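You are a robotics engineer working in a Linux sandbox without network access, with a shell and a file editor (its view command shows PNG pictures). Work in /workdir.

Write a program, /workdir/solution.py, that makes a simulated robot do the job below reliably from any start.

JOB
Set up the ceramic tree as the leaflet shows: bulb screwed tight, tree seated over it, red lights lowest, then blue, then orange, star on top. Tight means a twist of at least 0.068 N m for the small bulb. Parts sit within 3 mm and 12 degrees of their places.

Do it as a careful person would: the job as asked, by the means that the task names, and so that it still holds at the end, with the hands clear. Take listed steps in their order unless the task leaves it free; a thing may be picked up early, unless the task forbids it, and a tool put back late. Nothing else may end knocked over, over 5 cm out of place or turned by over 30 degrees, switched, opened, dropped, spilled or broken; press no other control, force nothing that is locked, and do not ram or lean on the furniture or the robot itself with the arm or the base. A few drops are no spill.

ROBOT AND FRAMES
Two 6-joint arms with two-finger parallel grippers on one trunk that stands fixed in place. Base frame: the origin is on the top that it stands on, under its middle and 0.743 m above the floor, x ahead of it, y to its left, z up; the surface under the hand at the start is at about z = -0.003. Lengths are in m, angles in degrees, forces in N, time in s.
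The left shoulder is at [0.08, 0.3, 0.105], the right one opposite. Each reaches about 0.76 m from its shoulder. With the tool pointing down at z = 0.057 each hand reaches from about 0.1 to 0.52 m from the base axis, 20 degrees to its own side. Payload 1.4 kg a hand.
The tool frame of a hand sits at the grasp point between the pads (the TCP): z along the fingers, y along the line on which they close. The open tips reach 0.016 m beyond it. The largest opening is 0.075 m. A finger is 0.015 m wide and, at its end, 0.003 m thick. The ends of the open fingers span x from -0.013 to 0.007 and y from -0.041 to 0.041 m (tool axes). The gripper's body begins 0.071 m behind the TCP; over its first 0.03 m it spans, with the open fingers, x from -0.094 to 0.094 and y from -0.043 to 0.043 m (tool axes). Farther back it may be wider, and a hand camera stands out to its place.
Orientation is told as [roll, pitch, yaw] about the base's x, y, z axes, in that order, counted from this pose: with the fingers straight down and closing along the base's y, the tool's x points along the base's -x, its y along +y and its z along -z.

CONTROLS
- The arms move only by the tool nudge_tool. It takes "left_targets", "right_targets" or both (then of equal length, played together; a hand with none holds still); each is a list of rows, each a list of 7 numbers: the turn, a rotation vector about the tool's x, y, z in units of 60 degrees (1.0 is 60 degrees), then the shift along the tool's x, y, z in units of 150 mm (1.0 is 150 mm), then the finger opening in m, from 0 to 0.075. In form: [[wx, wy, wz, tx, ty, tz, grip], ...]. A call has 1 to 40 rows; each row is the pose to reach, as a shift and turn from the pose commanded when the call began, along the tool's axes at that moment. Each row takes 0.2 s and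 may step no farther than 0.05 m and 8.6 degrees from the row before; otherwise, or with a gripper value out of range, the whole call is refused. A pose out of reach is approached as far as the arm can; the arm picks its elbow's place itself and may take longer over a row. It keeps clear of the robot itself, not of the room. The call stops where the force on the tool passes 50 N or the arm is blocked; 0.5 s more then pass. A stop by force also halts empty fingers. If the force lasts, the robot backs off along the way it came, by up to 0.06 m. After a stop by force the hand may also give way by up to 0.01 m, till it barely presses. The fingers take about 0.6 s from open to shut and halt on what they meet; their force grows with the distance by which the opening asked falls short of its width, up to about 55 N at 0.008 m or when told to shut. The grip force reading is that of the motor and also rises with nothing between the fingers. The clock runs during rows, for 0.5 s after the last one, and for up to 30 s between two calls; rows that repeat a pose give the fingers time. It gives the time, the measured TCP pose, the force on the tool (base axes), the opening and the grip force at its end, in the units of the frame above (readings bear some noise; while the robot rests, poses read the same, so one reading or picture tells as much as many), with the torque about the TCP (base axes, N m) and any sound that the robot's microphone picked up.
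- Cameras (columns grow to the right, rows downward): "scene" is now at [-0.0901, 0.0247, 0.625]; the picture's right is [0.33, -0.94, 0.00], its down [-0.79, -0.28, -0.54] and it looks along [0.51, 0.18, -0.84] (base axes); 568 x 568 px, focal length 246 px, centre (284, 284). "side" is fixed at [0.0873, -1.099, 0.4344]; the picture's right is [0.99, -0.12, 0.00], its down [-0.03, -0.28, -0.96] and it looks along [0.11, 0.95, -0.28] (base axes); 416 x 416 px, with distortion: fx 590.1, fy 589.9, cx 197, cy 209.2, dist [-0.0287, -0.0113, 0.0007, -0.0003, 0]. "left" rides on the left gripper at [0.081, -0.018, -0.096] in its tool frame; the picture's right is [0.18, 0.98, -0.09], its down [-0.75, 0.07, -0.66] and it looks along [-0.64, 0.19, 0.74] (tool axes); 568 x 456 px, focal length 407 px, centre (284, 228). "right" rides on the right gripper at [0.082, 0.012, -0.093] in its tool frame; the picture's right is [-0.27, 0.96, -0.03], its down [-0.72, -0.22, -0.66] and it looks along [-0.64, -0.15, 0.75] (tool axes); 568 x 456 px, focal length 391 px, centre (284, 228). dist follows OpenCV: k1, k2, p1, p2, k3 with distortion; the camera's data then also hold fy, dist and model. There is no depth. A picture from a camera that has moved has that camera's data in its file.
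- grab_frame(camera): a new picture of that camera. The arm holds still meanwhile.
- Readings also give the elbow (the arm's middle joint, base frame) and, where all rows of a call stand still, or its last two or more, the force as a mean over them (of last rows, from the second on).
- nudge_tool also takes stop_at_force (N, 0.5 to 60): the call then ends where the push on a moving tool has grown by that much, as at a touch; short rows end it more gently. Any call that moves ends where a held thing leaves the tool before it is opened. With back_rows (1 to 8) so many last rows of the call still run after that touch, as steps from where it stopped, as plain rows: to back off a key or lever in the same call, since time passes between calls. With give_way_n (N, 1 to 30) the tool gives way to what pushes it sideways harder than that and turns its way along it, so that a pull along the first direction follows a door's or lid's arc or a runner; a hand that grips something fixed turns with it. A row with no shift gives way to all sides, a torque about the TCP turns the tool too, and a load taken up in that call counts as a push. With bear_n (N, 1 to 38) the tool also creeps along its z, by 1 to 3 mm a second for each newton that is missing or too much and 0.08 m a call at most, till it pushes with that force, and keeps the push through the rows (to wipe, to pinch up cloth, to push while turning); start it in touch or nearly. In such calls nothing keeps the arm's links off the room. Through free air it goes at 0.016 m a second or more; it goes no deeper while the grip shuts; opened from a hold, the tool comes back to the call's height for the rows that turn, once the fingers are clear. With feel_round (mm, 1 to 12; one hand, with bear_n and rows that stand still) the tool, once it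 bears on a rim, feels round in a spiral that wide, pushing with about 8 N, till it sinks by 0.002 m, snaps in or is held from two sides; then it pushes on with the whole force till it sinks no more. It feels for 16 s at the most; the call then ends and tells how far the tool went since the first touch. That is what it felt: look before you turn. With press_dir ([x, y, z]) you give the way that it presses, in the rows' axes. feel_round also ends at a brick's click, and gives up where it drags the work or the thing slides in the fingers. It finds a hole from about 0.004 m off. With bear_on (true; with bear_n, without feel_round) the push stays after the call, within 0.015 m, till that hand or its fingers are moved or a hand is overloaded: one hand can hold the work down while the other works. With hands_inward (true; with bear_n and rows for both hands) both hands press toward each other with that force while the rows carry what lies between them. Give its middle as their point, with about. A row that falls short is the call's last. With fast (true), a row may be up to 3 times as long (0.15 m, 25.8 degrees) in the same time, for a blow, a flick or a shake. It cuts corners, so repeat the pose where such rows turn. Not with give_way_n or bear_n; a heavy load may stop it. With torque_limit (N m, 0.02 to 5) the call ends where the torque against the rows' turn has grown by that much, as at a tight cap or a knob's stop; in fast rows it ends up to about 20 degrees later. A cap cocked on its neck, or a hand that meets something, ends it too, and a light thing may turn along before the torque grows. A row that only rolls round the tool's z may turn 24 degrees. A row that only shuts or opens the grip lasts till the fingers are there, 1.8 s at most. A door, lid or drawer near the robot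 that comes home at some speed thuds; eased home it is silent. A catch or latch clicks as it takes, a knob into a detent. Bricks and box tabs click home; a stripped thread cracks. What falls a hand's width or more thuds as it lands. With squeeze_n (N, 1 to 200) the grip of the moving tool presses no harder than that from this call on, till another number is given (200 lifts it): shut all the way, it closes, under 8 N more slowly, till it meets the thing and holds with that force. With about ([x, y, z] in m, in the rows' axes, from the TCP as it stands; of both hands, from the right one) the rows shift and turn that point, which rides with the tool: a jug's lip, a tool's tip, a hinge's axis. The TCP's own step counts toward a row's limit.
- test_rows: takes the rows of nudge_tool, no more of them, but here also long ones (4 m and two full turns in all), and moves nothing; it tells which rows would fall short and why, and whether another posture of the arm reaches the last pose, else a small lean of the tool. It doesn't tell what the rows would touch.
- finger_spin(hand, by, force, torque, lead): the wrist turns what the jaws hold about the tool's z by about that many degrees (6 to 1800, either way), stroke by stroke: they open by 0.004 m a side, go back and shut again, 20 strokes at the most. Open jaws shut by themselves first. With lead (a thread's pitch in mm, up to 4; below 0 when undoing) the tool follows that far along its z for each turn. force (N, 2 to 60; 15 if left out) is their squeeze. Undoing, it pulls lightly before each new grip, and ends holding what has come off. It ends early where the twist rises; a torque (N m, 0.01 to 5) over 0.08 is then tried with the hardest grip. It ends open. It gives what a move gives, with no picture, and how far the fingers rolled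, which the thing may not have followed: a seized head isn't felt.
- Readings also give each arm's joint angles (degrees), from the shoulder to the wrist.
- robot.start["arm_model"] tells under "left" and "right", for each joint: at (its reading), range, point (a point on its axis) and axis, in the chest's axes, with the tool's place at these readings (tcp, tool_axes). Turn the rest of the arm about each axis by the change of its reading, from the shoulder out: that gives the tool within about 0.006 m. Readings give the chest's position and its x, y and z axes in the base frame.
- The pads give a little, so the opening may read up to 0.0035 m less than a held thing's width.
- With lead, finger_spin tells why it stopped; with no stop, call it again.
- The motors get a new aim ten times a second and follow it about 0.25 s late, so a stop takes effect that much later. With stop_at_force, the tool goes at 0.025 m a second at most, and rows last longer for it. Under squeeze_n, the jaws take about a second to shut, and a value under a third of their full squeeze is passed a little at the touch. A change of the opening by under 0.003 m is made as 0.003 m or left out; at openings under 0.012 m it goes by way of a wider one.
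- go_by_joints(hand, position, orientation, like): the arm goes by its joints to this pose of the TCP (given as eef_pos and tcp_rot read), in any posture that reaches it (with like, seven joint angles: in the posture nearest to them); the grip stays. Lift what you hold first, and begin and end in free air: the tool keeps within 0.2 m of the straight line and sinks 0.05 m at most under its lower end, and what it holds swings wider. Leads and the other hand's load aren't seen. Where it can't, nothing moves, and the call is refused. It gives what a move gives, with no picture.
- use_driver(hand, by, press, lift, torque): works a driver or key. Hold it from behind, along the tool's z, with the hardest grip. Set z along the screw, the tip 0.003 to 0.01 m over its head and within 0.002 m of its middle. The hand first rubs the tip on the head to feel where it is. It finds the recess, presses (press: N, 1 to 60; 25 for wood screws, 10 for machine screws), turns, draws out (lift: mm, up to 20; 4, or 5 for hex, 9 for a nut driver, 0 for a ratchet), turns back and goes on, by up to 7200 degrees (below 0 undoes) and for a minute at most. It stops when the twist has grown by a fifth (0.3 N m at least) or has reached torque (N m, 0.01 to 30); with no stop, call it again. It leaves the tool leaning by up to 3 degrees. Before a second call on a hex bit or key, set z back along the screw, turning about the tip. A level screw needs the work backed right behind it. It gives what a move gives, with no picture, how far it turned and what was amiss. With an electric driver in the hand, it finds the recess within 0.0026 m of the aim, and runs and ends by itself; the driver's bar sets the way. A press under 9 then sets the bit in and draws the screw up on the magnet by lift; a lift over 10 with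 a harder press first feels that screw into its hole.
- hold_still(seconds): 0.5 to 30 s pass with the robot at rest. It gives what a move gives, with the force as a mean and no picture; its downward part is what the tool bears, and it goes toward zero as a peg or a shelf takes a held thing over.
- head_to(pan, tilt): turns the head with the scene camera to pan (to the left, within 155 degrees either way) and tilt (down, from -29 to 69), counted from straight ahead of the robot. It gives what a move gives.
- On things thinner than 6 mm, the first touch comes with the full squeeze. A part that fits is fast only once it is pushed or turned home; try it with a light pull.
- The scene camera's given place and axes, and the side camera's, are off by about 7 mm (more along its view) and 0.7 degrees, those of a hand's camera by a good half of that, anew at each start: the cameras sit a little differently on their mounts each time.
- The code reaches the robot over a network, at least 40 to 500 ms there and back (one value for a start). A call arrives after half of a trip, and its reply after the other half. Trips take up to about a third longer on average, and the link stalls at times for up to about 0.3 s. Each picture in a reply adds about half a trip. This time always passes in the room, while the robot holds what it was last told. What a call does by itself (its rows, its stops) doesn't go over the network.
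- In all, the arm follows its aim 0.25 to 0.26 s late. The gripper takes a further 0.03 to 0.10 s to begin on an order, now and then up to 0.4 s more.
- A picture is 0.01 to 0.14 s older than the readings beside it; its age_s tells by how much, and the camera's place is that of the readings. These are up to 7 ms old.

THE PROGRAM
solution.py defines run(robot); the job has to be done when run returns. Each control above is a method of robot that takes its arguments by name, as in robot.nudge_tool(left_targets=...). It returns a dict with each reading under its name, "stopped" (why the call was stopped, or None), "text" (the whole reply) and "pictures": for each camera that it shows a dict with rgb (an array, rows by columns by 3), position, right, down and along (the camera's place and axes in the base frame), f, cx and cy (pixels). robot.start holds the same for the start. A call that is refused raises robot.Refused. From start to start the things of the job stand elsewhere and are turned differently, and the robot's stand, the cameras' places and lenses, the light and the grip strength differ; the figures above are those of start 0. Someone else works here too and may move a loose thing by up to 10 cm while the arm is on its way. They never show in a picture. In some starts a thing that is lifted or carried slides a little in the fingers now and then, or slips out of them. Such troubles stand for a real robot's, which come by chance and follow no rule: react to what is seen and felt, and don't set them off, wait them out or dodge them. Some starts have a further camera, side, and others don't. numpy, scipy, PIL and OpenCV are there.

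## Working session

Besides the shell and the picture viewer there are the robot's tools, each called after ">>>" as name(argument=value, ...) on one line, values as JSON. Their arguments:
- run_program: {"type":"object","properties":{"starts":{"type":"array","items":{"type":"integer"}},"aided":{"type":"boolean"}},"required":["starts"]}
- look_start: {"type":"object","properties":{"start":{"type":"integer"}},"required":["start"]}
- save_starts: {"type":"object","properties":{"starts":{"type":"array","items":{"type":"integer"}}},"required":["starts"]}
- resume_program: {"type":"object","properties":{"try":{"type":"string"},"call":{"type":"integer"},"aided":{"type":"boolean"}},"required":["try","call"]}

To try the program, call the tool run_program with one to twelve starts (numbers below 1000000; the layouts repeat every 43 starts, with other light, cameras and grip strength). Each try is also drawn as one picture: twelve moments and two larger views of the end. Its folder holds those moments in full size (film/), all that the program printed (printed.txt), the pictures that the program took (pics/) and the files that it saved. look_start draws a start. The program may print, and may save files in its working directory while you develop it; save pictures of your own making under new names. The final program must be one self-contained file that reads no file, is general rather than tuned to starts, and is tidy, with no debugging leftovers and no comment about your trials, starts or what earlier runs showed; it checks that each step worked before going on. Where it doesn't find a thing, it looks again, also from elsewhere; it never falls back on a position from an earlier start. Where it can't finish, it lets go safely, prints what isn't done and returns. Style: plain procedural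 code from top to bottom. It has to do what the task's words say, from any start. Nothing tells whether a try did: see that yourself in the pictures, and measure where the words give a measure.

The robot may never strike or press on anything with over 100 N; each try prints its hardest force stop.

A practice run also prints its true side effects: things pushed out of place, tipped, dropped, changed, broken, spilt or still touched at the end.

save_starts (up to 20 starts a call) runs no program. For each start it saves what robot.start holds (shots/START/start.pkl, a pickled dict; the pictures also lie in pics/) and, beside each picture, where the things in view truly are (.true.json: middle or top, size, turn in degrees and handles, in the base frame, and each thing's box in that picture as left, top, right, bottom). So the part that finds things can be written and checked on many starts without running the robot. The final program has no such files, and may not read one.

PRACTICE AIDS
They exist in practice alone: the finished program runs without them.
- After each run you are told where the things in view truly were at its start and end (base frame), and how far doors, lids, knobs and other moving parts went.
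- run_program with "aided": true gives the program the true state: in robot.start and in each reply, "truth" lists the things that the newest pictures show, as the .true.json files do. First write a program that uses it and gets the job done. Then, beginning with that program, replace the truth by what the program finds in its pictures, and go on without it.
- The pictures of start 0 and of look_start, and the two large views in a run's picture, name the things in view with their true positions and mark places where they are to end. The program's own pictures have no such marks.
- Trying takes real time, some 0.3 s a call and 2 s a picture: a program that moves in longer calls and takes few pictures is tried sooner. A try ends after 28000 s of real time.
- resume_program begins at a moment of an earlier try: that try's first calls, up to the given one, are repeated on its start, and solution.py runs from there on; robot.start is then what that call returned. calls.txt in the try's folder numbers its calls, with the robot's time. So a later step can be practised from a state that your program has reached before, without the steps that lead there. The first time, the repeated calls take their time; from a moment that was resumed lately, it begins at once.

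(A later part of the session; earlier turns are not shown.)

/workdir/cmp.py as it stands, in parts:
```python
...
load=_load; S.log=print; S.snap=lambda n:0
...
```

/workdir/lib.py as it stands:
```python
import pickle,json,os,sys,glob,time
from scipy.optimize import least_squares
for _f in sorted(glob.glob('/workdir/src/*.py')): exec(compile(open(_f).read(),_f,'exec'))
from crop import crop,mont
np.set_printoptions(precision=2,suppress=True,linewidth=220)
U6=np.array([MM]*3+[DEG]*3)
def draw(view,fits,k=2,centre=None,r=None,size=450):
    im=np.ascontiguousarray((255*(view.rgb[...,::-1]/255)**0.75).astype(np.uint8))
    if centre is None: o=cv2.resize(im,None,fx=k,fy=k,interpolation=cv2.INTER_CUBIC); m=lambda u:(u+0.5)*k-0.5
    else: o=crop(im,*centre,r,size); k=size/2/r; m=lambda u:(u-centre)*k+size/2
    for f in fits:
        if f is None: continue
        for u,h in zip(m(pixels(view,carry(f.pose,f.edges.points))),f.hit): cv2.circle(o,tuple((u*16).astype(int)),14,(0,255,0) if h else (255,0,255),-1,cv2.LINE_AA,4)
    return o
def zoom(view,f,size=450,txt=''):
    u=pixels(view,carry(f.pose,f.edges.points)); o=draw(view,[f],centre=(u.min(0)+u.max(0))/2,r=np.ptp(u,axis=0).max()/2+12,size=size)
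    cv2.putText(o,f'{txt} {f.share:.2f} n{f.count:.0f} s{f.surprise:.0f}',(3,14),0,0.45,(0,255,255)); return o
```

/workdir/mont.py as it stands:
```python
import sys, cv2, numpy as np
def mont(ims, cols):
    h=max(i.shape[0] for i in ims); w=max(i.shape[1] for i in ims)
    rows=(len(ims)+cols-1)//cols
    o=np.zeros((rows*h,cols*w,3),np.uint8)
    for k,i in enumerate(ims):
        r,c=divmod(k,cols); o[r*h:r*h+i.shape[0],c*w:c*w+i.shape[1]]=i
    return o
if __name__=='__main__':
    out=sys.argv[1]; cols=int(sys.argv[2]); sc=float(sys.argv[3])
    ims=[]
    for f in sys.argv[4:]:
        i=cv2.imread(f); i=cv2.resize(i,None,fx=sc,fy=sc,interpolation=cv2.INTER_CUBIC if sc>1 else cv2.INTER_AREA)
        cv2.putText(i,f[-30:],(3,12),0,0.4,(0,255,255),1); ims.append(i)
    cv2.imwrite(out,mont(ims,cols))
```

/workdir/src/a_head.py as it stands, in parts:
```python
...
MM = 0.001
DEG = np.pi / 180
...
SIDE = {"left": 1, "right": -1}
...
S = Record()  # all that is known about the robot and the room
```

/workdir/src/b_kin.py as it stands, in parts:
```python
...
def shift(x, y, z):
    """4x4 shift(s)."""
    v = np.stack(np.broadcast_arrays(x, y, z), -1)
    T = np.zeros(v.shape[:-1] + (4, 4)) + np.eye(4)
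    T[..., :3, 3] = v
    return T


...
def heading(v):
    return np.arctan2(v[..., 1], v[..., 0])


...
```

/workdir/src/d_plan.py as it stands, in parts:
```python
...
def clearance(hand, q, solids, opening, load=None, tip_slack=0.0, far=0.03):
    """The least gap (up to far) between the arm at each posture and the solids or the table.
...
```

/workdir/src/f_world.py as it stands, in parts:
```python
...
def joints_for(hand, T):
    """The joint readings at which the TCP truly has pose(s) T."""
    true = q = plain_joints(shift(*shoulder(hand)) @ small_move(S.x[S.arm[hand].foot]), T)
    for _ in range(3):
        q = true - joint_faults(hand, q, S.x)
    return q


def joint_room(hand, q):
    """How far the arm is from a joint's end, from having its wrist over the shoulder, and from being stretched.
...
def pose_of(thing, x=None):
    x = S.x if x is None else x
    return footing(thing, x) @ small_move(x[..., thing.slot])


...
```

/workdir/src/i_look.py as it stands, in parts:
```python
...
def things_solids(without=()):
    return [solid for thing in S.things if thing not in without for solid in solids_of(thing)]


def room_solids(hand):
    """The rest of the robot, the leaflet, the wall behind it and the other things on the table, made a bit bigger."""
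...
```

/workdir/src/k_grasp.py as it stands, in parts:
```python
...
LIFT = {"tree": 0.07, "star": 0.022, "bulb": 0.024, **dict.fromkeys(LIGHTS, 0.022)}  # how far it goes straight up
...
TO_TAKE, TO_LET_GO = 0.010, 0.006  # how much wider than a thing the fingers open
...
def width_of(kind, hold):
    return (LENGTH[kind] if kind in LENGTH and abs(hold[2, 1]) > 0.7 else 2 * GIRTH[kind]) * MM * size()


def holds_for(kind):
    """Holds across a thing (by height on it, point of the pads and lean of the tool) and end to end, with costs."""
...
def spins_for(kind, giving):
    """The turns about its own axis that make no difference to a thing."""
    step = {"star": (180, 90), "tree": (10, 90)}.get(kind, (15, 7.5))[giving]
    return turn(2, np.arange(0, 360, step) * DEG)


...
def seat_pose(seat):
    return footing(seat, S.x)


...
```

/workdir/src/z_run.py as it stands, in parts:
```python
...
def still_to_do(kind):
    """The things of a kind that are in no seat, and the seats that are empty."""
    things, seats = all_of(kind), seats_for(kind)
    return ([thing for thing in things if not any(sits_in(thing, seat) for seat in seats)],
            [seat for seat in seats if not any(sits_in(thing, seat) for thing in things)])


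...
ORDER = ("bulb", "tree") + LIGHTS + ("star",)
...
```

View /workdir/view/a.png

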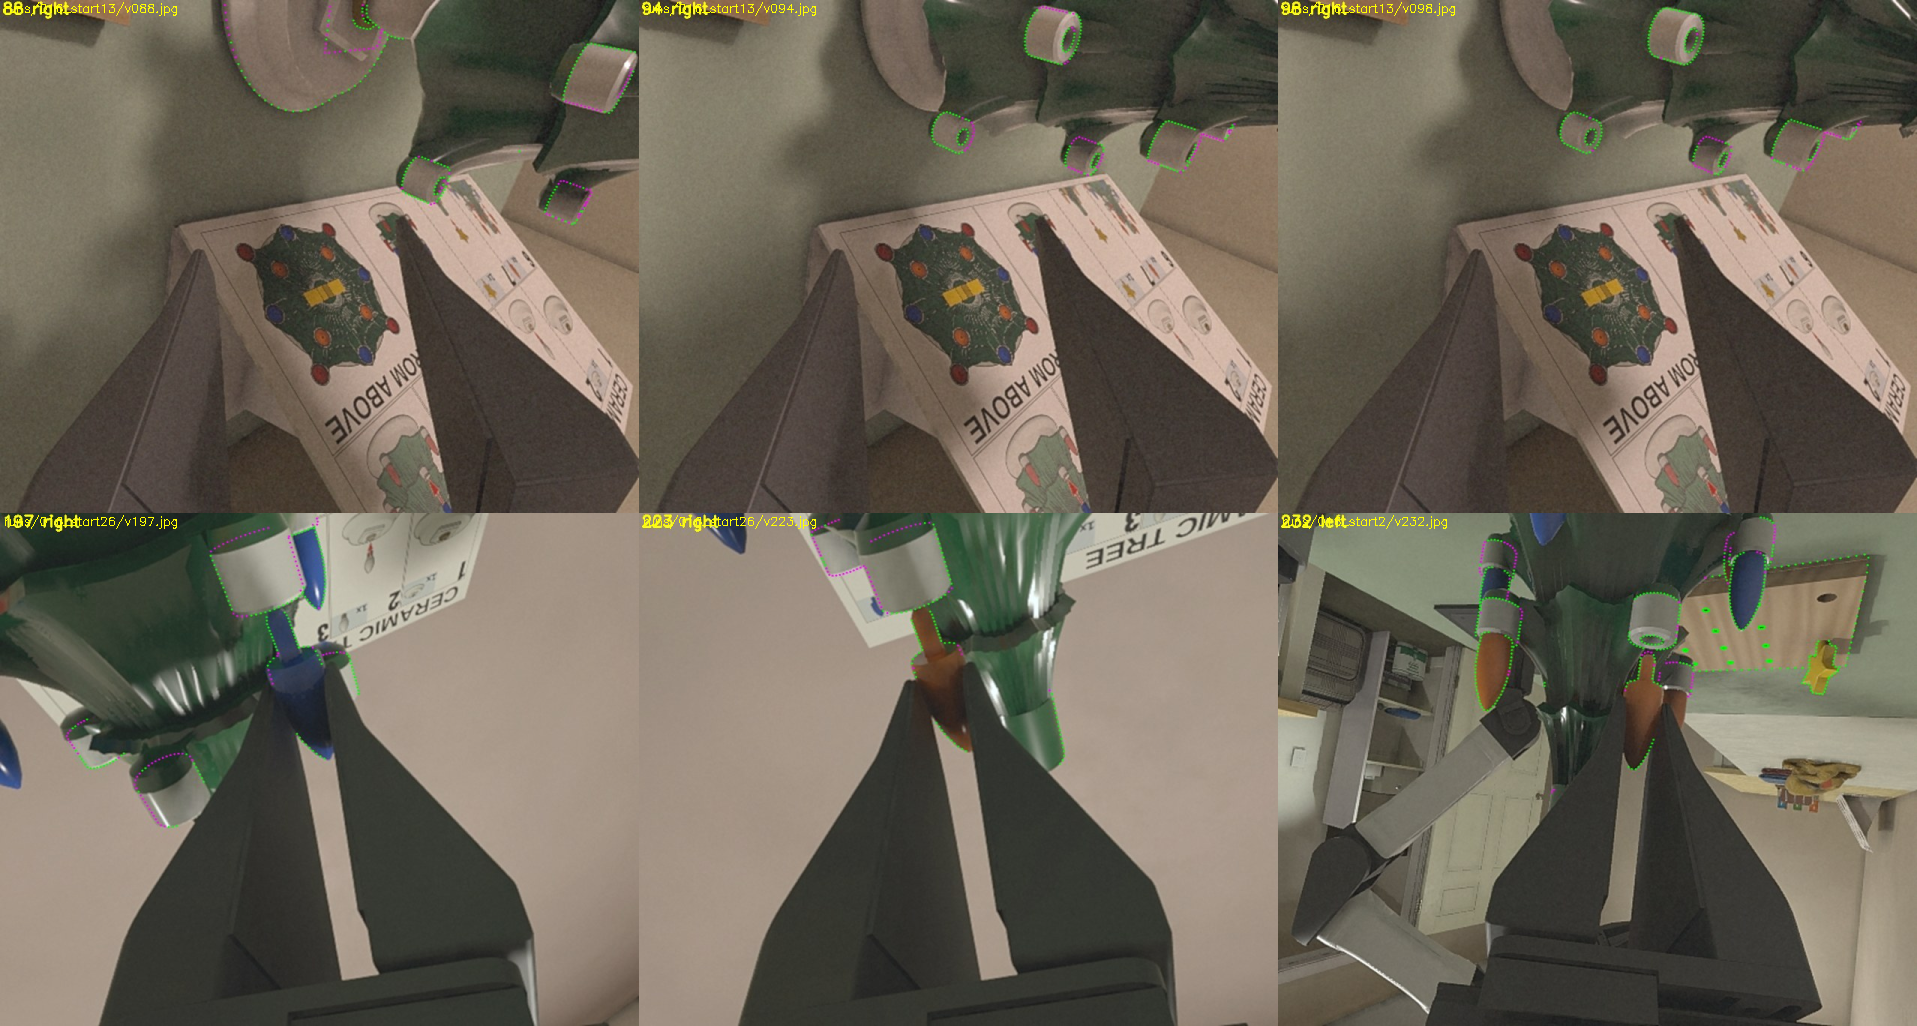

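```bash
cd /workdir && cat > why.py <<'E'
from cmp import *
import collections
def why(kind,T,without,giving):
    holds,hc=holds_for(kind); holds=holds[:27]; tools=(T@spins_for(kind,giving)@holds[:,None]); op=width_of(kind,holds[0])+(TO_LET_GO if giving else TO_TAKE)
    for h in SIDE:
        q=joints_for(h,shift(0,0,np.array([0,.5,1])*LIFT[kind])[:,None]@tools.reshape(-1,4,4)); ok=joint_room(h,q).min(0)>2.5*DEG
        if not ok.any(): print('  ',h,'no reach'); continue
        g=np.min([clearance(h,q[l,ok],things_solids(without),op,tip_slack=.007) for l in range(3)],0)/MM; g2=clearance(h,q[1,ok],room_solids(h),op,tip_slack=.007)/MM
        sel=g>1.2; print('  ',h,'reach',ok.sum(),'things ok',sel.sum(),'best %.1f'%g.max(),'room ok',(g2>2).sum(),'both',(sel&(g2>2)).sum(),'best min %.1f'%np.minimum(g,g2).max(), 'best things with room ok %.1f'%np.where(g2>2,g,-99).max())
        if sel.any(): print('     blockers',[(i,s[0],int((clearance(h,q[1,ok][sel],[s],op,tip_slack=.007)<.002).sum())) for i,s in enumerate(room_solids(h)) if (clearance(h,q[1,ok][sel],[s],op,tip_slack=.007)<.002).any()],len(room_solids(h)),np.round(S.bottles,2).tolist())
if __name__=='__main__':
  for d in sys.argv[1:]:
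    load(sorted(glob.glob(f'runs/{d}/snap*'))[-1]); print(d,'leaflet',S.leaflet[:3,3],heading(S.leaflet[:,0])/DEG)
    for kind in ORDER:
        loose,seats=still_to_do(kind)
        if seats:
            for t in loose: print(kind,pose_of(t)[:3,3]); why(kind,pose_of(t),[t],False)
            for s in seats: print(s.name,seat_pose(s)[:3,3]); why(kind,seat_pose(s),loose,True)
            break
E
python why.py 016_start4 016_start26; grep -h move runs/016_start2/log.txt runs/016_start26/log.txt | cut -d' ' -f2,5- | tr '\n' ';'; python mont.py view/a.png 2 1 runs/016_start4/v005.jpg runs/016_start26/v005.jpg
```

```text
016_start4 leaflet [ 0.43  0.01 -0.  ] -4.471277604151626
red [ 0.14 -0.25 -0.01]
   left reach 71 things ok 3 best 2.0 room ok 1 both 0 best min -13.8 best things with room ok -20.2
     blockers [(3, 'rod', 3), (6, 'rod', 3)] 16 [[0.23, 0.51, -0.01]]
   right reach 220 things ok 0 best -2.2 room ok 11 both 0 best min -2.2 best things with room ok -2.2
('red', 0) [0.35 0.04 0.03]
   left reach 325 things ok 11 best 3.8 room ok 256 both 8 best min 3.8 best things with room ok 3.8
     blockers [(13, 'box', 3)] 16 [[0.23, 0.51, -0.01]]
   right reach 265 things ok 31 best 3.8 room ok 190 both 19 best min 3.8 best things with room ok 3.8
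     blockers [(13, 'box', 12), (14, 'box', 5)] 16 [[0.23, 0.51, -0.01]]
016_start26 leaflet [ 0.44  0.26 -0.  ] 5.908167361754181
orange [ 0.28 -0.03  0.04]
   left reach 59 things ok 0 best -1.2 room ok 11 both 0 best min -1.2 best things with room ok -1.3
   right reach 61 things ok 0 best -1.2 room ok 12 both 0 best min -1.2 best things with room ok -1.2
('orange', 0) [0.33 0.14 0.13]
   left reach 192 things ok 49 best 4.2 room ok 192 both 49 best min 4.2 best things with room ok 4.2
     blockers [] 15 []
   right reach 133 things ok 6 best 3.7 room ok 133 both 6 best min 3.7 best things with room ok 3.7
     blockers [] 15 []
160s bulb 85 right ('bulb', 0) cost 0 lean 0;402s tree 1 right ('tree', 0) cost 0.505 lean -40;462s red 28 right ('red', 2) cost 0.775 lean 10;515s red 26 right ('red', 1) cost 1.28 lean -40;561s red 6 left ('red', 0) cost 1.42 lean -40;622s red 27 left ('red', 3) cost 1.79 lean -40;673s blue 8 right ('blue', 1) cost 0.742 lean 10;732s blue 9 left ('blue', 0) cost 0.884 lean -40;819s blue 7 right ('blue', 3) cost 1.81 lean -70;882s blue 10 right ('blue', 2) cost 2.22 lean -40;922s orange 29 right ('orange', 1) cost 0.899 lean -30;975s orange 14 left ('orange', 0) cost 1.24 lean -30;1030s orange 30 right ('orange', 2) cost 1.29 lean 20;1087s blue 10 right ('blue', 2) cost 1.35 lean -50;1135s orange 13 left ('orange', 3) cost 1.48 lean -40;1196s orange 13 left ('orange', 3) cost 1.1 lean -40;1241s orange 13 left ('orange', 3) cost 0.33 lean -40;1274s star 3 right ('star', 0) cost 0.16 lean -40;134s bulb 15 left ('bulb', 0) cost 0.015 lean 0;378s tree 1 left ('tree', 0) cost 1.17 lean -40;446s red 17 right ('red', 2) cost 0.525 lean 10;507s red 18 left ('red', 0) cost 0.561 lean 10;580s red 7 right ('red', 3) cost 0.91 lean 20;638s red 16 right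 None cost 5.09 lean -90;679s red 16 right ('red', 1) cost 3.06 lean -60;731s blue 10 right ('blue', 3) cost 0.92 lean -80;796s blue 11 left ('blue', 1) cost 0.901 lean 0;856s blue 9 right ('blue', 0) cost 1.16 lean -70;931s blue 9 right ('blue', 0) cost 1.19 lean -70;980s blue 8 right ('blue', 2) cost 1.58 lean -80;1034s blue 8 right ('blue', 2) cost 0.573 lean -82;1092s orange 19 right ('orange', 2) cost 0.894 lean -80;1148s orange 19 right ('orange', 2) cost 0.809 lean -84;1180s orange 21 left None cost 4.25 lean 80;1276s orange 21 left ('orange', 1) cost 0.882 lean -70;1343s orange 22 left None cost 4.65 lean 100;1400s orange 22 right ('orange', 3) cost 0.871 lean -80;
```

View /workdir/view/a.png

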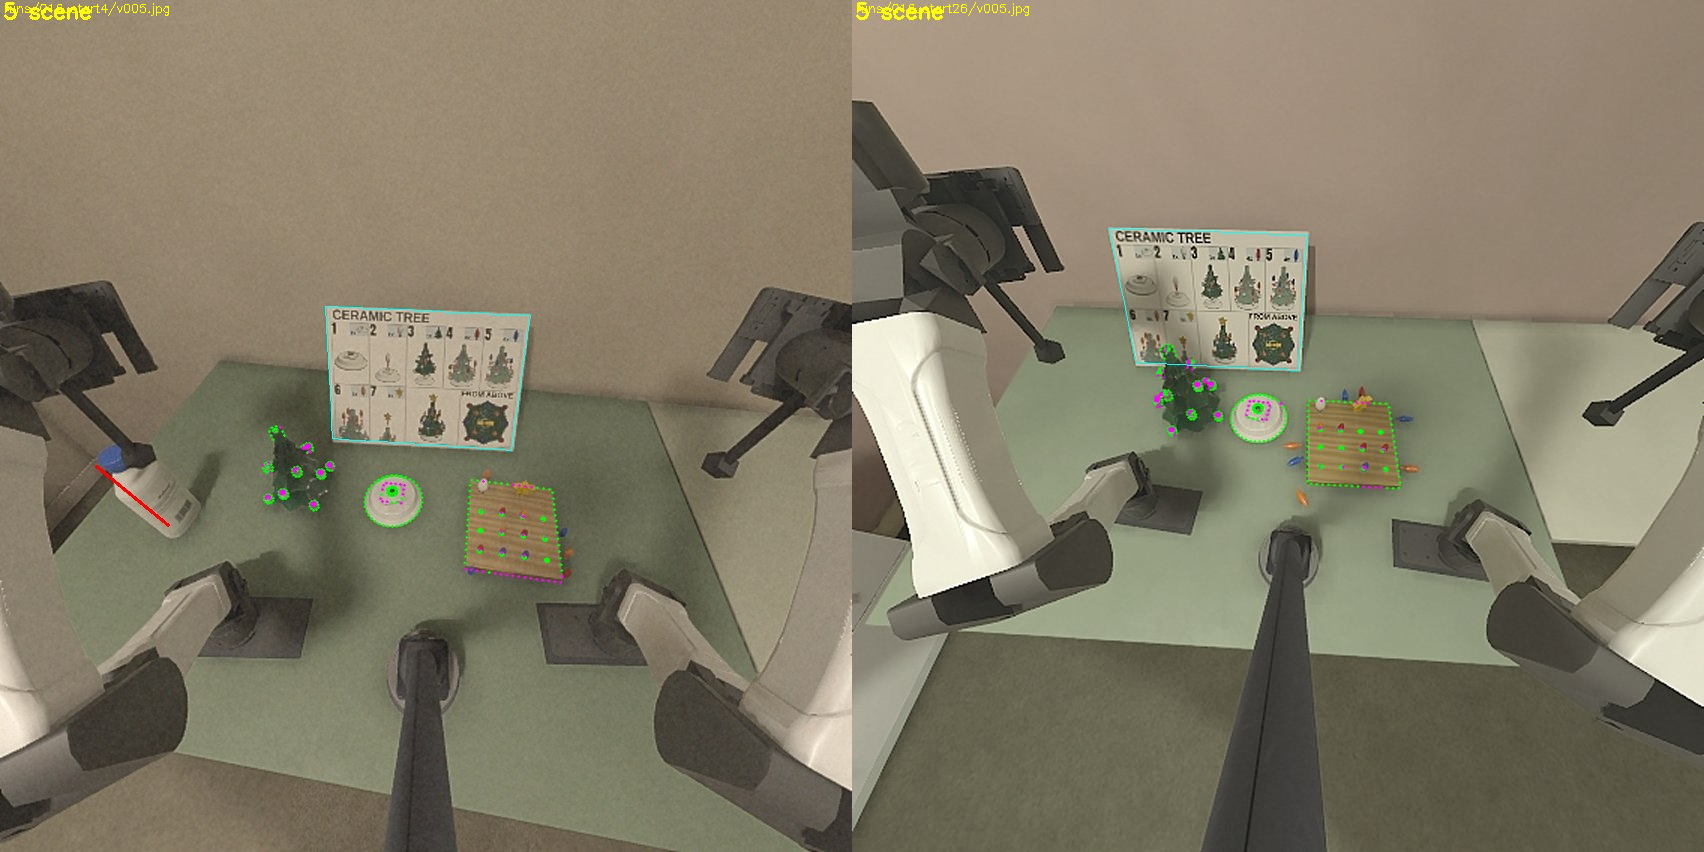

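```bash
cd /workdir && wc -l src/*.py && cat src/a_head.py src/b_kin.py src/c_shapes.py src/d_plan.py
```

```text
    32 src/a_head.py
   136 src/b_kin.py
    91 src/c_shapes.py
   178 src/d_plan.py
   193 src/e_edges.py
   361 src/f_world.py
   128 src/g_move.py
   155 src/h_room.py
   184 src/i_look.py
   187 src/j_find.py
   150 src/k_grasp.py
   291 src/l_skills.py
   134 src/z_run.py
  2220 total
"""Sets up the ceramic tree: bulb, tree, red, blue and orange lights, star."""
import functools
import itertools

import cv2
import numpy as np
from scipy import ndimage
from scipy.optimize import linear_sum_assignment
from scipy.spatial import ConvexHull
from scipy.spatial.transform import Rotation

MM = 0.001
DEG = np.pi / 180
UP = np.array([0.0, 0.0, 1.0])
SIDE = {"left": 1, "right": -1}
OTHER = {"left": "right", "right": "left"}


class Record:
    """Some named values."""

    def __init__(self, **values):
        vars(self).update(values)


class Trouble(Exception):
    """A step did not go as planned."""


S = Record()  # all that is known about the robot and the room


# ---------------------------------------------------------------- geometry

def unit(v):
    return np.asarray(v) / (np.linalg.norm(v, axis=-1, keepdims=True) + 1e-12)


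def wrap(angle, period=2 * np.pi):
    return (angle + period / 2) % period - period / 2


def turn(axis, angle):
    """4x4 turn(s) about the x, y or z axis (0, 1, 2)."""
    angle = np.asarray(angle, float)
    T = np.zeros(angle.shape + (4, 4))
    i, j = (axis + 1) % 3, (axis + 2) % 3
    T[..., axis, axis] = T[..., 3, 3] = 1
    T[..., i, i] = T[..., j, j] = np.cos(angle)
    T[..., j, i] = np.sin(angle)
    T[..., i, j] = -T[..., j, i]
    return T


def shift(x, y, z):
    """4x4 shift(s)."""
    v = np.stack(np.broadcast_arrays(x, y, z), -1)
    T = np.zeros(v.shape[:-1] + (4, 4)) + np.eye(4)
    T[..., :3, 3] = v
    return T


def small_move(v):
    """4x4 move(s) from a shift and a rotation vector."""
    v = np.asarray(v, float)
    T = shift(v[..., 0], v[..., 1], v[..., 2])
    T[..., :3, :3] = Rotation.from_rotvec(v[..., 3:6]).as_matrix()
    return T


def move_size(T):
    """The shift and rotation vector of 4x4 move(s)."""
    return np.concatenate([T[..., :3, 3], Rotation.from_matrix(T[..., :3, :3]).as_rotvec()], -1)


inv = np.linalg.inv


def carry(T, points):
    """Points (n, 3) carried by move(s) T."""
    return np.asarray(points, float) @ np.swapaxes(T[..., :3, :3], -1, -2) + T[..., None, :3, 3]


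def scaled(T, factor):
    """The move(s) T with the shift made longer by a factor."""
    return shift(*np.moveaxis(T[..., :3, 3] * (np.asarray(factor)[..., None] - 1), -1, 0)) @ T


def point_of(T, point):
    return carry(T, [point])[..., 0, :]


def heading(v):
    return np.arctan2(v[..., 1], v[..., 0])


def length(v):
    return np.linalg.norm(v, axis=-1)


def angle_between(a, b):
    return np.arccos(np.clip((unit(a) * unit(b)).sum(-1), -1, 1))


def doubt_of(mm, degrees, frame=np.eye(4)):
    """The covariance of a small move that has these spreads in the given frame."""
    A = move_size(frame @ small_move(np.eye(6) * 1e-6) @ inv(frame)).T / 1e-6
    return A @ np.diag(np.r_[np.ones(3) * mm * MM, np.ones(3) * degrees * DEG] ** 2) @ A.T


# ---------------------------------------------------------------- the arms
# Joint angles are kept in radians, with the same signs for both arms.

TOOL = shift(0.044, 0, 0.1663)  # from the wrist's centre to the TCP
LOWEST = np.array([-145, -88, 2, -88, -84, -118]) * DEG
HIGHEST = np.array([145, 118, 175, 88, 84, 118]) * DEG


def shoulder(hand):
    return np.array([0.06, 0.3 * SIDE[hand], 0.105])


def plain_links(foot, q):
    """The frames of the six links and of the TCP, for a faultless arm whose shoulder has the frame foot."""
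    frames = [foot @ turn(2, q[..., 0])]
    steps = [((0.02, 0, 0), 1), ((0, 0, 0.264), 1), ((-0.06, 0, 0.245), 1), ((0, 0, 0.074), 0), ((0, 0, 0), 2)]
    for j, (offset, axis) in enumerate(steps):
        frames.append(frames[-1] @ shift(*offset) @ turn(axis, q[..., j + 1]))
    return frames + [frames[-1] @ TOOL]


def plain_joints(foot, T):
    """The joint angles that put a faultless arm's TCP at pose(s) T; NaN where it is out of reach."""
    T = inv(foot) @ T
    wrist = (T @ inv(TOOL))[..., :3, 3]
    yaw = heading(wrist)
    M = turn(2, -yaw) @ T
    lean = -np.arcsin(np.clip(M[..., 1, 2], -1, 1))
    roll = np.arctan2(M[..., 1, 0], M[..., 1, 1])
    pitch = np.arctan2(M[..., 0, 2], M[..., 2, 2]) % (2 * np.pi)
    x = np.hypot(wrist[..., 0], wrist[..., 1]) - 0.02 - 0.074 * np.sin(pitch)
    z = wrist[..., 2] - 0.074 * np.cos(pitch)
    upper, fore = 0.264, np.hypot(0.06, 0.245)
    c = (x * x + z * z - upper ** 2 - fore ** 2) / (2 * upper * fore)
    bend = np.arccos(np.where(np.abs(c) <= 1, c, np.nan))
    lift = np.arctan2(x, z) - np.arctan2(fore * np.sin(bend), upper + fore * np.cos(bend))
    elbow = bend + np.arctan2(0.06, 0.245)
    return np.stack([yaw, lift, elbow, pitch - lift - elbow, lean, roll], -1)


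def levers(q):
    """How far the TCP sinks for a radian of each joint."""
    fore, pitch = q[..., 1] + q[..., 2], q[..., 1] + q[..., 2] + q[..., 3]
    x, y, z = np.moveaxis((turn(0, q[..., 4]) @ turn(2, q[..., 5]) @ TOOL)[..., :3, 3], -1, 0)
    wrist = x * np.cos(pitch) + (0.074 + z) * np.sin(pitch)
    elbow = wrist + 0.245 * np.sin(fore) - 0.06 * np.cos(fore)
    roll = -TOOL[0, 3] * np.sin(q[..., 5]) * np.sin(pitch) - x * np.sin(q[..., 4]) * np.cos(pitch)
    return np.stack([0 * x, elbow + 0.264 * np.sin(q[..., 1]), elbow, wrist, -y * np.cos(pitch), roll], -1)


def joint_loads(q, weight=0.0):
    """The torque on each joint, in N m, from the arm's own weight and from one that it holds."""
    fore, pitch = q[..., 1] + q[..., 2], q[..., 1] + q[..., 2] + q[..., 3]
    wrist = (1.0 + 0.67 * np.cos(q[..., 4])) * np.sin(pitch) - 0.23 * np.cos(pitch)
    elbow = wrist + 4.7 * np.sin(fore) - 1.4 * np.cos(fore)
    lift, lean = elbow + 8.25 * np.sin(q[..., 1]), 0.67 * np.sin(q[..., 4]) * np.cos(pitch)
    return np.stack([0 * lift, lift, elbow, wrist, lean, 0 * lift], -1) + (weight * levers(q) if weight else 0)


# ---------------------------------------------------------------- shapes
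# Each thing is a set of convex parts, in mm from its foot. The set's true size is measured as one factor.

def lathe(profile, at=(0, 0, 0), count=32):
    a = np.arange(count) * 2 * np.pi / count
    return np.concatenate([np.c_[r * np.cos(a), r * np.sin(a), np.full(count, z)] for r, z in profile]) + at


def oblong(half_x, half_y, z, count=1):
    t, one = np.linspace(-1, 1, count, endpoint=False), np.ones(count)
    return np.c_[half_x * np.r_[t, one, -t, -one], half_y * np.r_[-one, t, one, -t], np.full(4 * count, z)]


def part(corners, colour, weight=1.0, reverse=0.0, solid=True):
    """weight: how much its edges count; reverse: how much they count with any other kind of contrast."""
    corners = np.asarray(corners, float) * MM
    middle = (corners.min(0) + corners.max(0)) / 2
    planes = np.unique(ConvexHull(corners).equations.round(7), axis=0) if solid else None
    return Record(corners=corners, colour=colour, weight=weight, reverse=reverse, planes=planes,
                           middle=middle, radius=length(corners - middle).max())


def round_about(radius, z, first):
    return [(radius * np.cos(a), radius * np.sin(a), z) for a in (first + 90 * np.arange(4)) * DEG]


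LIGHTS = ("red", "blue", "orange")
CUPS = {"red": round_about(71.3, 19.7, 45), "blue": round_about(57.4, 64.7, 0), "orange": round_about(42.3, 109.9, 45)}
BRANCHES = [(0, 50, 66, 33), (45, 94, 53, 22), (90, 136, 38, 14), (134, 163, 24, 10)]  # two heights, two radii
BOARD = np.array([87.9, 94.9, 15.2])  # half its width and depth, and its height
HOLES = [((i - 1.5) * 41.9, (j - 1.5) * 41.9, BOARD[2]) for i in range(4) for j in range(3)]
STAR_HOLE, BULB_HOLE = (21, 73, BOARD[2]), (-63, 73, BOARD[2])
STEM = [(1.1, 0), (1.95, 0.9), (2.35, 2.2), (2.35, 11.3)]
HEAD = [(5.7, 11.3), (6.2, 17), (6.2, 22), (5.7, 27), (4.5, 32), (2.85, 36), (1.2, 38.8)]
THREAD = [(1.6, 0), (5.95, 4.2), (5.95, 14.6)]
GLASS = [(6, 14.6), (10.9, 28), (11.1, 33), (10.1, 39), (8.45, 45), (5.95, 50), (3.85, 53.3)]
MIDDLE = {"tree": 90, "base": 20, "board": 8, "star": 38.5, "bulb": 32, **dict.fromkeys(LIGHTS, 22)}
GIRTH = {"tree": 10.4, "star": 5.8, "bulb": 11.1, **dict.fromkeys(LIGHTS, 6.2)}  # half its width where it is held


def tree_shape():
    parts = []
    for cup in sum(CUPS.values(), []):
        parts += [part(lathe([(7.8, -12.2), (7.8, 0)], cup), "white", reverse=0.4),
                  part(lathe([(3.75, 0)], cup), "dark", 0.6, solid=False)]
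    parts += [part(lathe([(10.4, 163.3), (10.4, 187)]), "green", 0.7, reverse=0.3),
              part(lathe([(3.85, 187)]), "dark", 0.4, solid=False)]
    return parts + [part(lathe([(r0 - 3, z0 + 1), (r1 - 1.5, z1)], count=12), "green", 0)
                    for z0, z1, r0, r1 in BRANCHES]


def base_shape():
    return [part(lathe([(61.2, 5.9), (61.2, 7.5), (57.6, 13)], count=64), "white", 0.6, reverse=0.2),
            part(lathe([(51.5, 16), (46, 29.5)], count=64), "white", reverse=0.2),
            part(np.r_[oblong(22, 22, 34.7), oblong(19, 19, 38.9)], "crease", 0.5, reverse=0.15),
            part(lathe([(10.4, 38.9), (10.4, 43)]), "brass"), part(lathe([(7.6, 43)]), "dark", 0.3, solid=False)]


def board_shape():
    slab = part(np.r_[oblong(*BOARD[:2], 0, 7), oblong(*BOARD, 7)], "wood")
    return [slab] + [part(lathe([(2.8, 0)], hole, 16), "dark", solid=False) for hole in HOLES]


def star_shape():
    parts = [part(lathe(STEM), "yellow"), part(lathe([(5.5, 11.3), (5.5, 30)]), "yellow")]
    for point in np.arange(5) * 72:
        corners = [(23.2, point), (10.2, point + 36), (10.2, point - 36), (9.2, point + 180)]
        parts.append(part([(r * np.sin(a * DEG), y, 38.5 + r * np.cos(a * DEG))
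                           for r, a in corners for y in (-5.8, 5.8)], "yellow"))
    return parts


def hand_shape(opening):
    """The fingers and the gripper's body in the tool's frame."""
    tip = [(7, 0, 16), (-4.7, 0, 16), (7, 2.9, 16.6), (-4.7, 2.5, 16.6)]
    knee = [(7.2, 0.75, -10.5), (-28.3, 0.75, -10.5), (7, 7.7, -10.5), (-28.3, 6.4, -10.5)]
    root = [(7.3, 3.55, -52), (7.1, 25, -52), (-56.8, 3.15, -40), (-56.8, 18, -40)]
    rail = [(x, y, z) for x, z in [(9, -66), (-94, -66), (-94, -50)] for y in (3, 25)]
    parts = [part(np.r_[oblong(50, 43, -62), oblong(50, 43, -85)] + (-43, 0, 0), "dark", 0)]
    for side in (1, -1):
        for corners, weight in [(tip + knee, 1), (knee + root, 0.3), (root + rail, 0)]:
            parts.append(part((np.array(corners) + (0, opening / 2 / MM, 0)) * (1, side, 1), "dark", weight))
    return parts


SHAPES = {"tree": tree_shape(), "base": base_shape(), "board": board_shape(), "star": star_shape(),
          "bulb": [part(lathe(THREAD), "brass", 0.7, reverse=0.7), part(lathe(GLASS), "white", reverse=1)],
          **{colour: [part(lathe(profile), colour, reverse=0.6) for profile in (STEM, HEAD)] for colour in LIGHTS}}

# ---------------------------------------------------------------- keeping clear
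# The arm is a set of balls; the room is a list of rods, boxes and upright cones.

def row_of_balls(a, b, radius, count):
    return np.c_[np.linspace(a, b, count), np.full(count, radius)]


def wrapped(balls):
    """One convex shape round some balls."""
    return [part(np.concatenate([lathe([(0, -r), (r, -r / 2), (r, r / 2), (0, r)], at, 6) for *at, r in balls / MM]),
                 "dark", 0)]


ARM_BALLS = {
    1: row_of_balls((0, 0, 0.11), (0, 0, 0.264), 0.052, 4),
    2: np.r_[row_of_balls((-0.06, 0, 0.05), (-0.06, 0, 0.2), 0.04, 5), [(-0.06, 0, 0.245, 0.05)]],
    3: np.array([(0, 0, 0.035, 0.04), (-0.065, 0, 0.074, 0.046), (-0.05, 0, 0.04, 0.036)]),
    5: np.r_[row_of_balls((0, 0, -0.005), (0, 0, 0.065), 0.039, 4), [(-0.035, 0, 0.068, 0.027)],
             [(x, y, 0.094, 0.022) for x in (-0.039, -0.013, 0.013, 0.039) for y in (-0.03, 0, 0.03)]],
}
ARM_SHAPES = {k: wrapped(balls) for k, balls in ARM_BALLS.items()}
# One finger as balls in mm: x, distance from the pad, z, radius.
FINGER_BALLS = MM * np.array([
    (5, 1.5, 14, 2.2), (1.5, 1.5, 14, 2.2), (-2, 1.5, 14, 2.2), (4.5, 2, 9, 2.8), (-1, 2, 9, 2.8), (-6.5, 2, 9, 2.8),
    (4, 2.7, 3, 3.5), (-4, 2.7, 3, 3.5), (-11, 2.7, 3, 3.5), (3, 3.7, -4, 4.7), (-7, 3.7, -4, 4.7),
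    (-16, 3.7, -4, 4.7), (2, 5, -13, 6.5), (-10, 5, -13, 6.5), (-22, 5, -13, 6.5), (1, 7, -24, 9),
    (-15, 7, -24, 9), (-30, 7, -24, 9), (-2, 9.5, -38, 12), (-24, 9.5, -38, 12), (-44, 9.5, -38, 12),
    (-4, 12, -55, 16), (-32, 12, -55, 16), (-62, 12, -53, 17), (-84, 12, -59, 18)])


def camera_balls(hand):
    case = point_of(mount_of(hand), (0, 0, -0.015))
    return np.r_[row_of_balls((0, case[1] / 3, -0.12), case, 0.015, 5)[:-1], [(*case, 0.027)]]


def hand_balls(hand, opening):
    """Balls for the fingers, the camera and its stalk, in the tool's frame."""
    finger = FINGER_BALLS + (0, opening / 2, 0, 0)
    balls = np.r_[finger, finger * (1, -1, 1, 1), camera_balls(hand)]
    balls[:, 3] += 0.02 * length(balls[:, [0, 2]] - (0, 0.014))  # the farther from the tips, the less exactly it goes
    return balls


def robot_balls(hand, q, opening, load=None):
    """Centres (..., n, 3) and radii of the balls of an arm and of what it holds."""
    frames = links(hand, q)
    groups = [(frames[k], balls) for k, balls in ARM_BALLS.items()] + [(frames[6], hand_balls(hand, opening))]
    if load is not None:
        groups.append((frames[6], load))
    return (np.concatenate([carry(T, balls[:, :3]) for T, balls in groups], -2),
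            np.concatenate([balls[:, 3] for _, balls in groups]))


def rod(a, b, radius):
    a, b = np.asarray(a, float), np.asarray(b, float)
    return "rod", (a + b) / 2, np.linalg.norm(b - a) / 2 + radius, (a, b, radius)


def box(T, half):
    return "box", T[:3, 3], np.linalg.norm(half), (inv(T), np.asarray(half, float))


def cone(foot, height, r_low, r_high):
    return "cone", foot + UP * height / 2, np.hypot(height / 2, max(r_low, r_high)), (foot, height, r_low, r_high)


def distance_to(solid, p):
    kind, _, _, size = solid
    if kind == "rod":
        a, b, radius = size
        t = np.clip((p - a) @ (b - a) / ((b - a) @ (b - a) + 1e-12), 0, 1)
        return np.linalg.norm(p - a - t[:, None] * (b - a), axis=1) - radius
    if kind == "box":
        out = np.abs(carry(size[0], p)) - size[1]
        return np.linalg.norm(np.maximum(out, 0), axis=1) + np.minimum(out.max(1), 0)
    foot, height, r_low, r_high = size
    r, z = np.hypot(p[:, 0] - foot[0], p[:, 1] - foot[1]) - r_low, p[:, 2] - foot[2]
    dr = r_high - r_low
    t = np.clip((r * dr + z * height) / (dr * dr + height * height), 0, 1)
    side = np.hypot(r - t * dr, z - t * height)
    top, bottom = np.hypot(np.maximum(r - dr, 0), z - height), np.hypot(np.maximum(r, 0), z)
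    inside = (z > 0) & (z < height) & (r < dr * z / height)
    return np.minimum(side, np.minimum(top, bottom)) * np.where(inside, -1, 1)


def clearance(hand, q, solids, opening, load=None, tip_slack=0.0, far=0.03):
    """The least gap (up to far) between the arm at each posture and the solids or the table.

    tip_slack is added to the gap between the fingertips and the table."""
    centres, radii = robot_balls(hand, np.atleast_2d(q), opening, load)
    count = len(centres)
    p, r = centres.reshape(-1, 3), np.tile(radii, count)
    gap = p[:, 2] - table_height() - r
    gap = np.minimum(gap + np.where((r < 0.004) & (gap > 0), tip_slack, 0), far)
    for solid in solids:
        middle, reach = solid[1], solid[2] + far
        near = np.flatnonzero(np.abs(p[:, 2] - middle[2]) < reach + r)
        near = near[((p[near] - middle) ** 2).sum(1) < (reach + r[near]) ** 2]
        if len(near):
            gap[near] = np.minimum(gap[near], distance_to(solid, p[near]) - r[near])
    own = len(ARM_BALLS[1]) + len(ARM_BALLS[2]) + len(ARM_BALLS[3])
    trunk = np.concatenate([centres[:, :3], np.broadcast_to(shoulder(hand) - UP * 0.01, (count, 1, 3))], 1)
    between = np.linalg.norm(centres[:, own:, None] - trunk[:, None], axis=-1).min(2) - radii[own:] - 0.062
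    return np.minimum(gap.reshape(count, -1).min(1), between.min(1))


def parked(hand):
    return np.array([25 * SIDE[hand], -40, 100, 50, 0, 0]) * DEG


def robot_solids(hand):
    """The parts of the robot that this arm has to keep clear of; the other arm counts as parked unless it is busy."""
    other = OTHER[hand]
    solids = [rod((0.03, 0, 0), (0.03, 0, 0.06), 0.065), rod((0.02, 0, 0.06), (-0.13, 0, 0.62), 0.045),
              rod((-0.11, 0, 0.62), (-0.11, 0, 0.66), 0.09), rod(shoulder(other) - UP * 0.08, shoulder(other), 0.075)]
    solids += [box(shift(0.06, shoulder(side)[1], 0), (0.04, 0.102, 0.021)) for side in SIDE]
    for q in S.arm[other].busy or [parked(other)]:
        frames = links(other, q)
        for k, a, b, radius in [(1, (0, 0, 0), (0, 0, 0.264), 0.065), (2, (-0.05, 0, 0.03), (-0.06, 0, 0.245), 0.06),
                                (3, (-0.06, 0, 0.07), (0, 0, 0.06), 0.06), (5, (0, 0, 0), (0, 0, 0.1), 0.085),
                                (6, (0, -0.035, -0.005), (0, 0.035, -0.005), 0.04),
                                (6, (0, 0, -0.115), (0.09, 0, -0.11), 0.05)]:
            solids.append(rod(point_of(frames[k], a), point_of(frames[k], b), radius))
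        for tree in set(riders(other)) & set(all_of("tree")):
            solids.append(rod(*carry(frames[6] @ inv(hold_on(tree)), [(0, 0, 0.02), (0, 0, 0.07)]), 0.085))
    return solids


REACH = np.array([0.45, 0.45, 0.4, 0.27, 0.2, 0.14])  # how far the hand goes for a radian of each joint


def between_postures(a, b, step):
    count = int(np.ceil(np.linalg.norm((b - a) * REACH) / step)) + 1
    return np.linspace(a, b, max(count, 2))


def find_way(hand, start, goal, solids, opening, load=None, margin=0.016):
    """A list of postures from start to goal along which the arm keeps clear."""
    ends = clearance(hand, np.array([start, goal]), solids, opening, load)

    def is_free(a, b):
        for step in (0.06, 0.012):
            q = between_postures(a, b, step)
            need = np.full(len(q), margin)
            for end, gap in zip((start, goal), ends):
                need = np.minimum(need, gap - 0.002 + 0.15 * np.linalg.norm((q - end) * REACH, axis=1))
            if (clearance(hand, q, solids, opening, load) < need).any():
                return False
        return True

    def way(a, b):
        return length((a - b) * (REACH + 0.15))

    if is_free(start, goal):
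        return [start, goal]
    from_start, to_goal = [], []
    for spread in (0.12, 0.25, 0.45, 0.7):
        share = S.random.uniform(-0.1, 1.1, (150, 1)) + S.random.normal(0, spread / 2, (150, 6))
        vias = start + np.clip(share, 0, 1) * (goal - start) + S.random.normal(0, spread * 0.6, (150, 6))
        vias[:, 1:3] -= S.random.uniform(0, spread * 1.3, (150, 2))
        vias = vias[joint_room(hand, vias) > 2 * DEG]
        vias = vias[clearance(hand, vias, solids, opening, load) > margin + 0.006] if len(vias) else vias
        for via in vias[np.argsort(way(start, vias) + way(vias, goal))][:25]:
            first, second = is_free(start, via), is_free(via, goal)
            if first and second:
                return [start, via, goal]
            if first:
                from_start.append(via)
            if second:
                to_goal.append(via)
        pairs = sorted(((a, b) for a in from_start for b in to_goal),
                       key=lambda v: way(start, v[0]) + way(*v) + way(v[1], goal))
        for a, b in pairs[:40]:
            if is_free(a, b):
                return [start, a, b, goal]
    raise Trouble("no free way for the %s arm" % hand)
```

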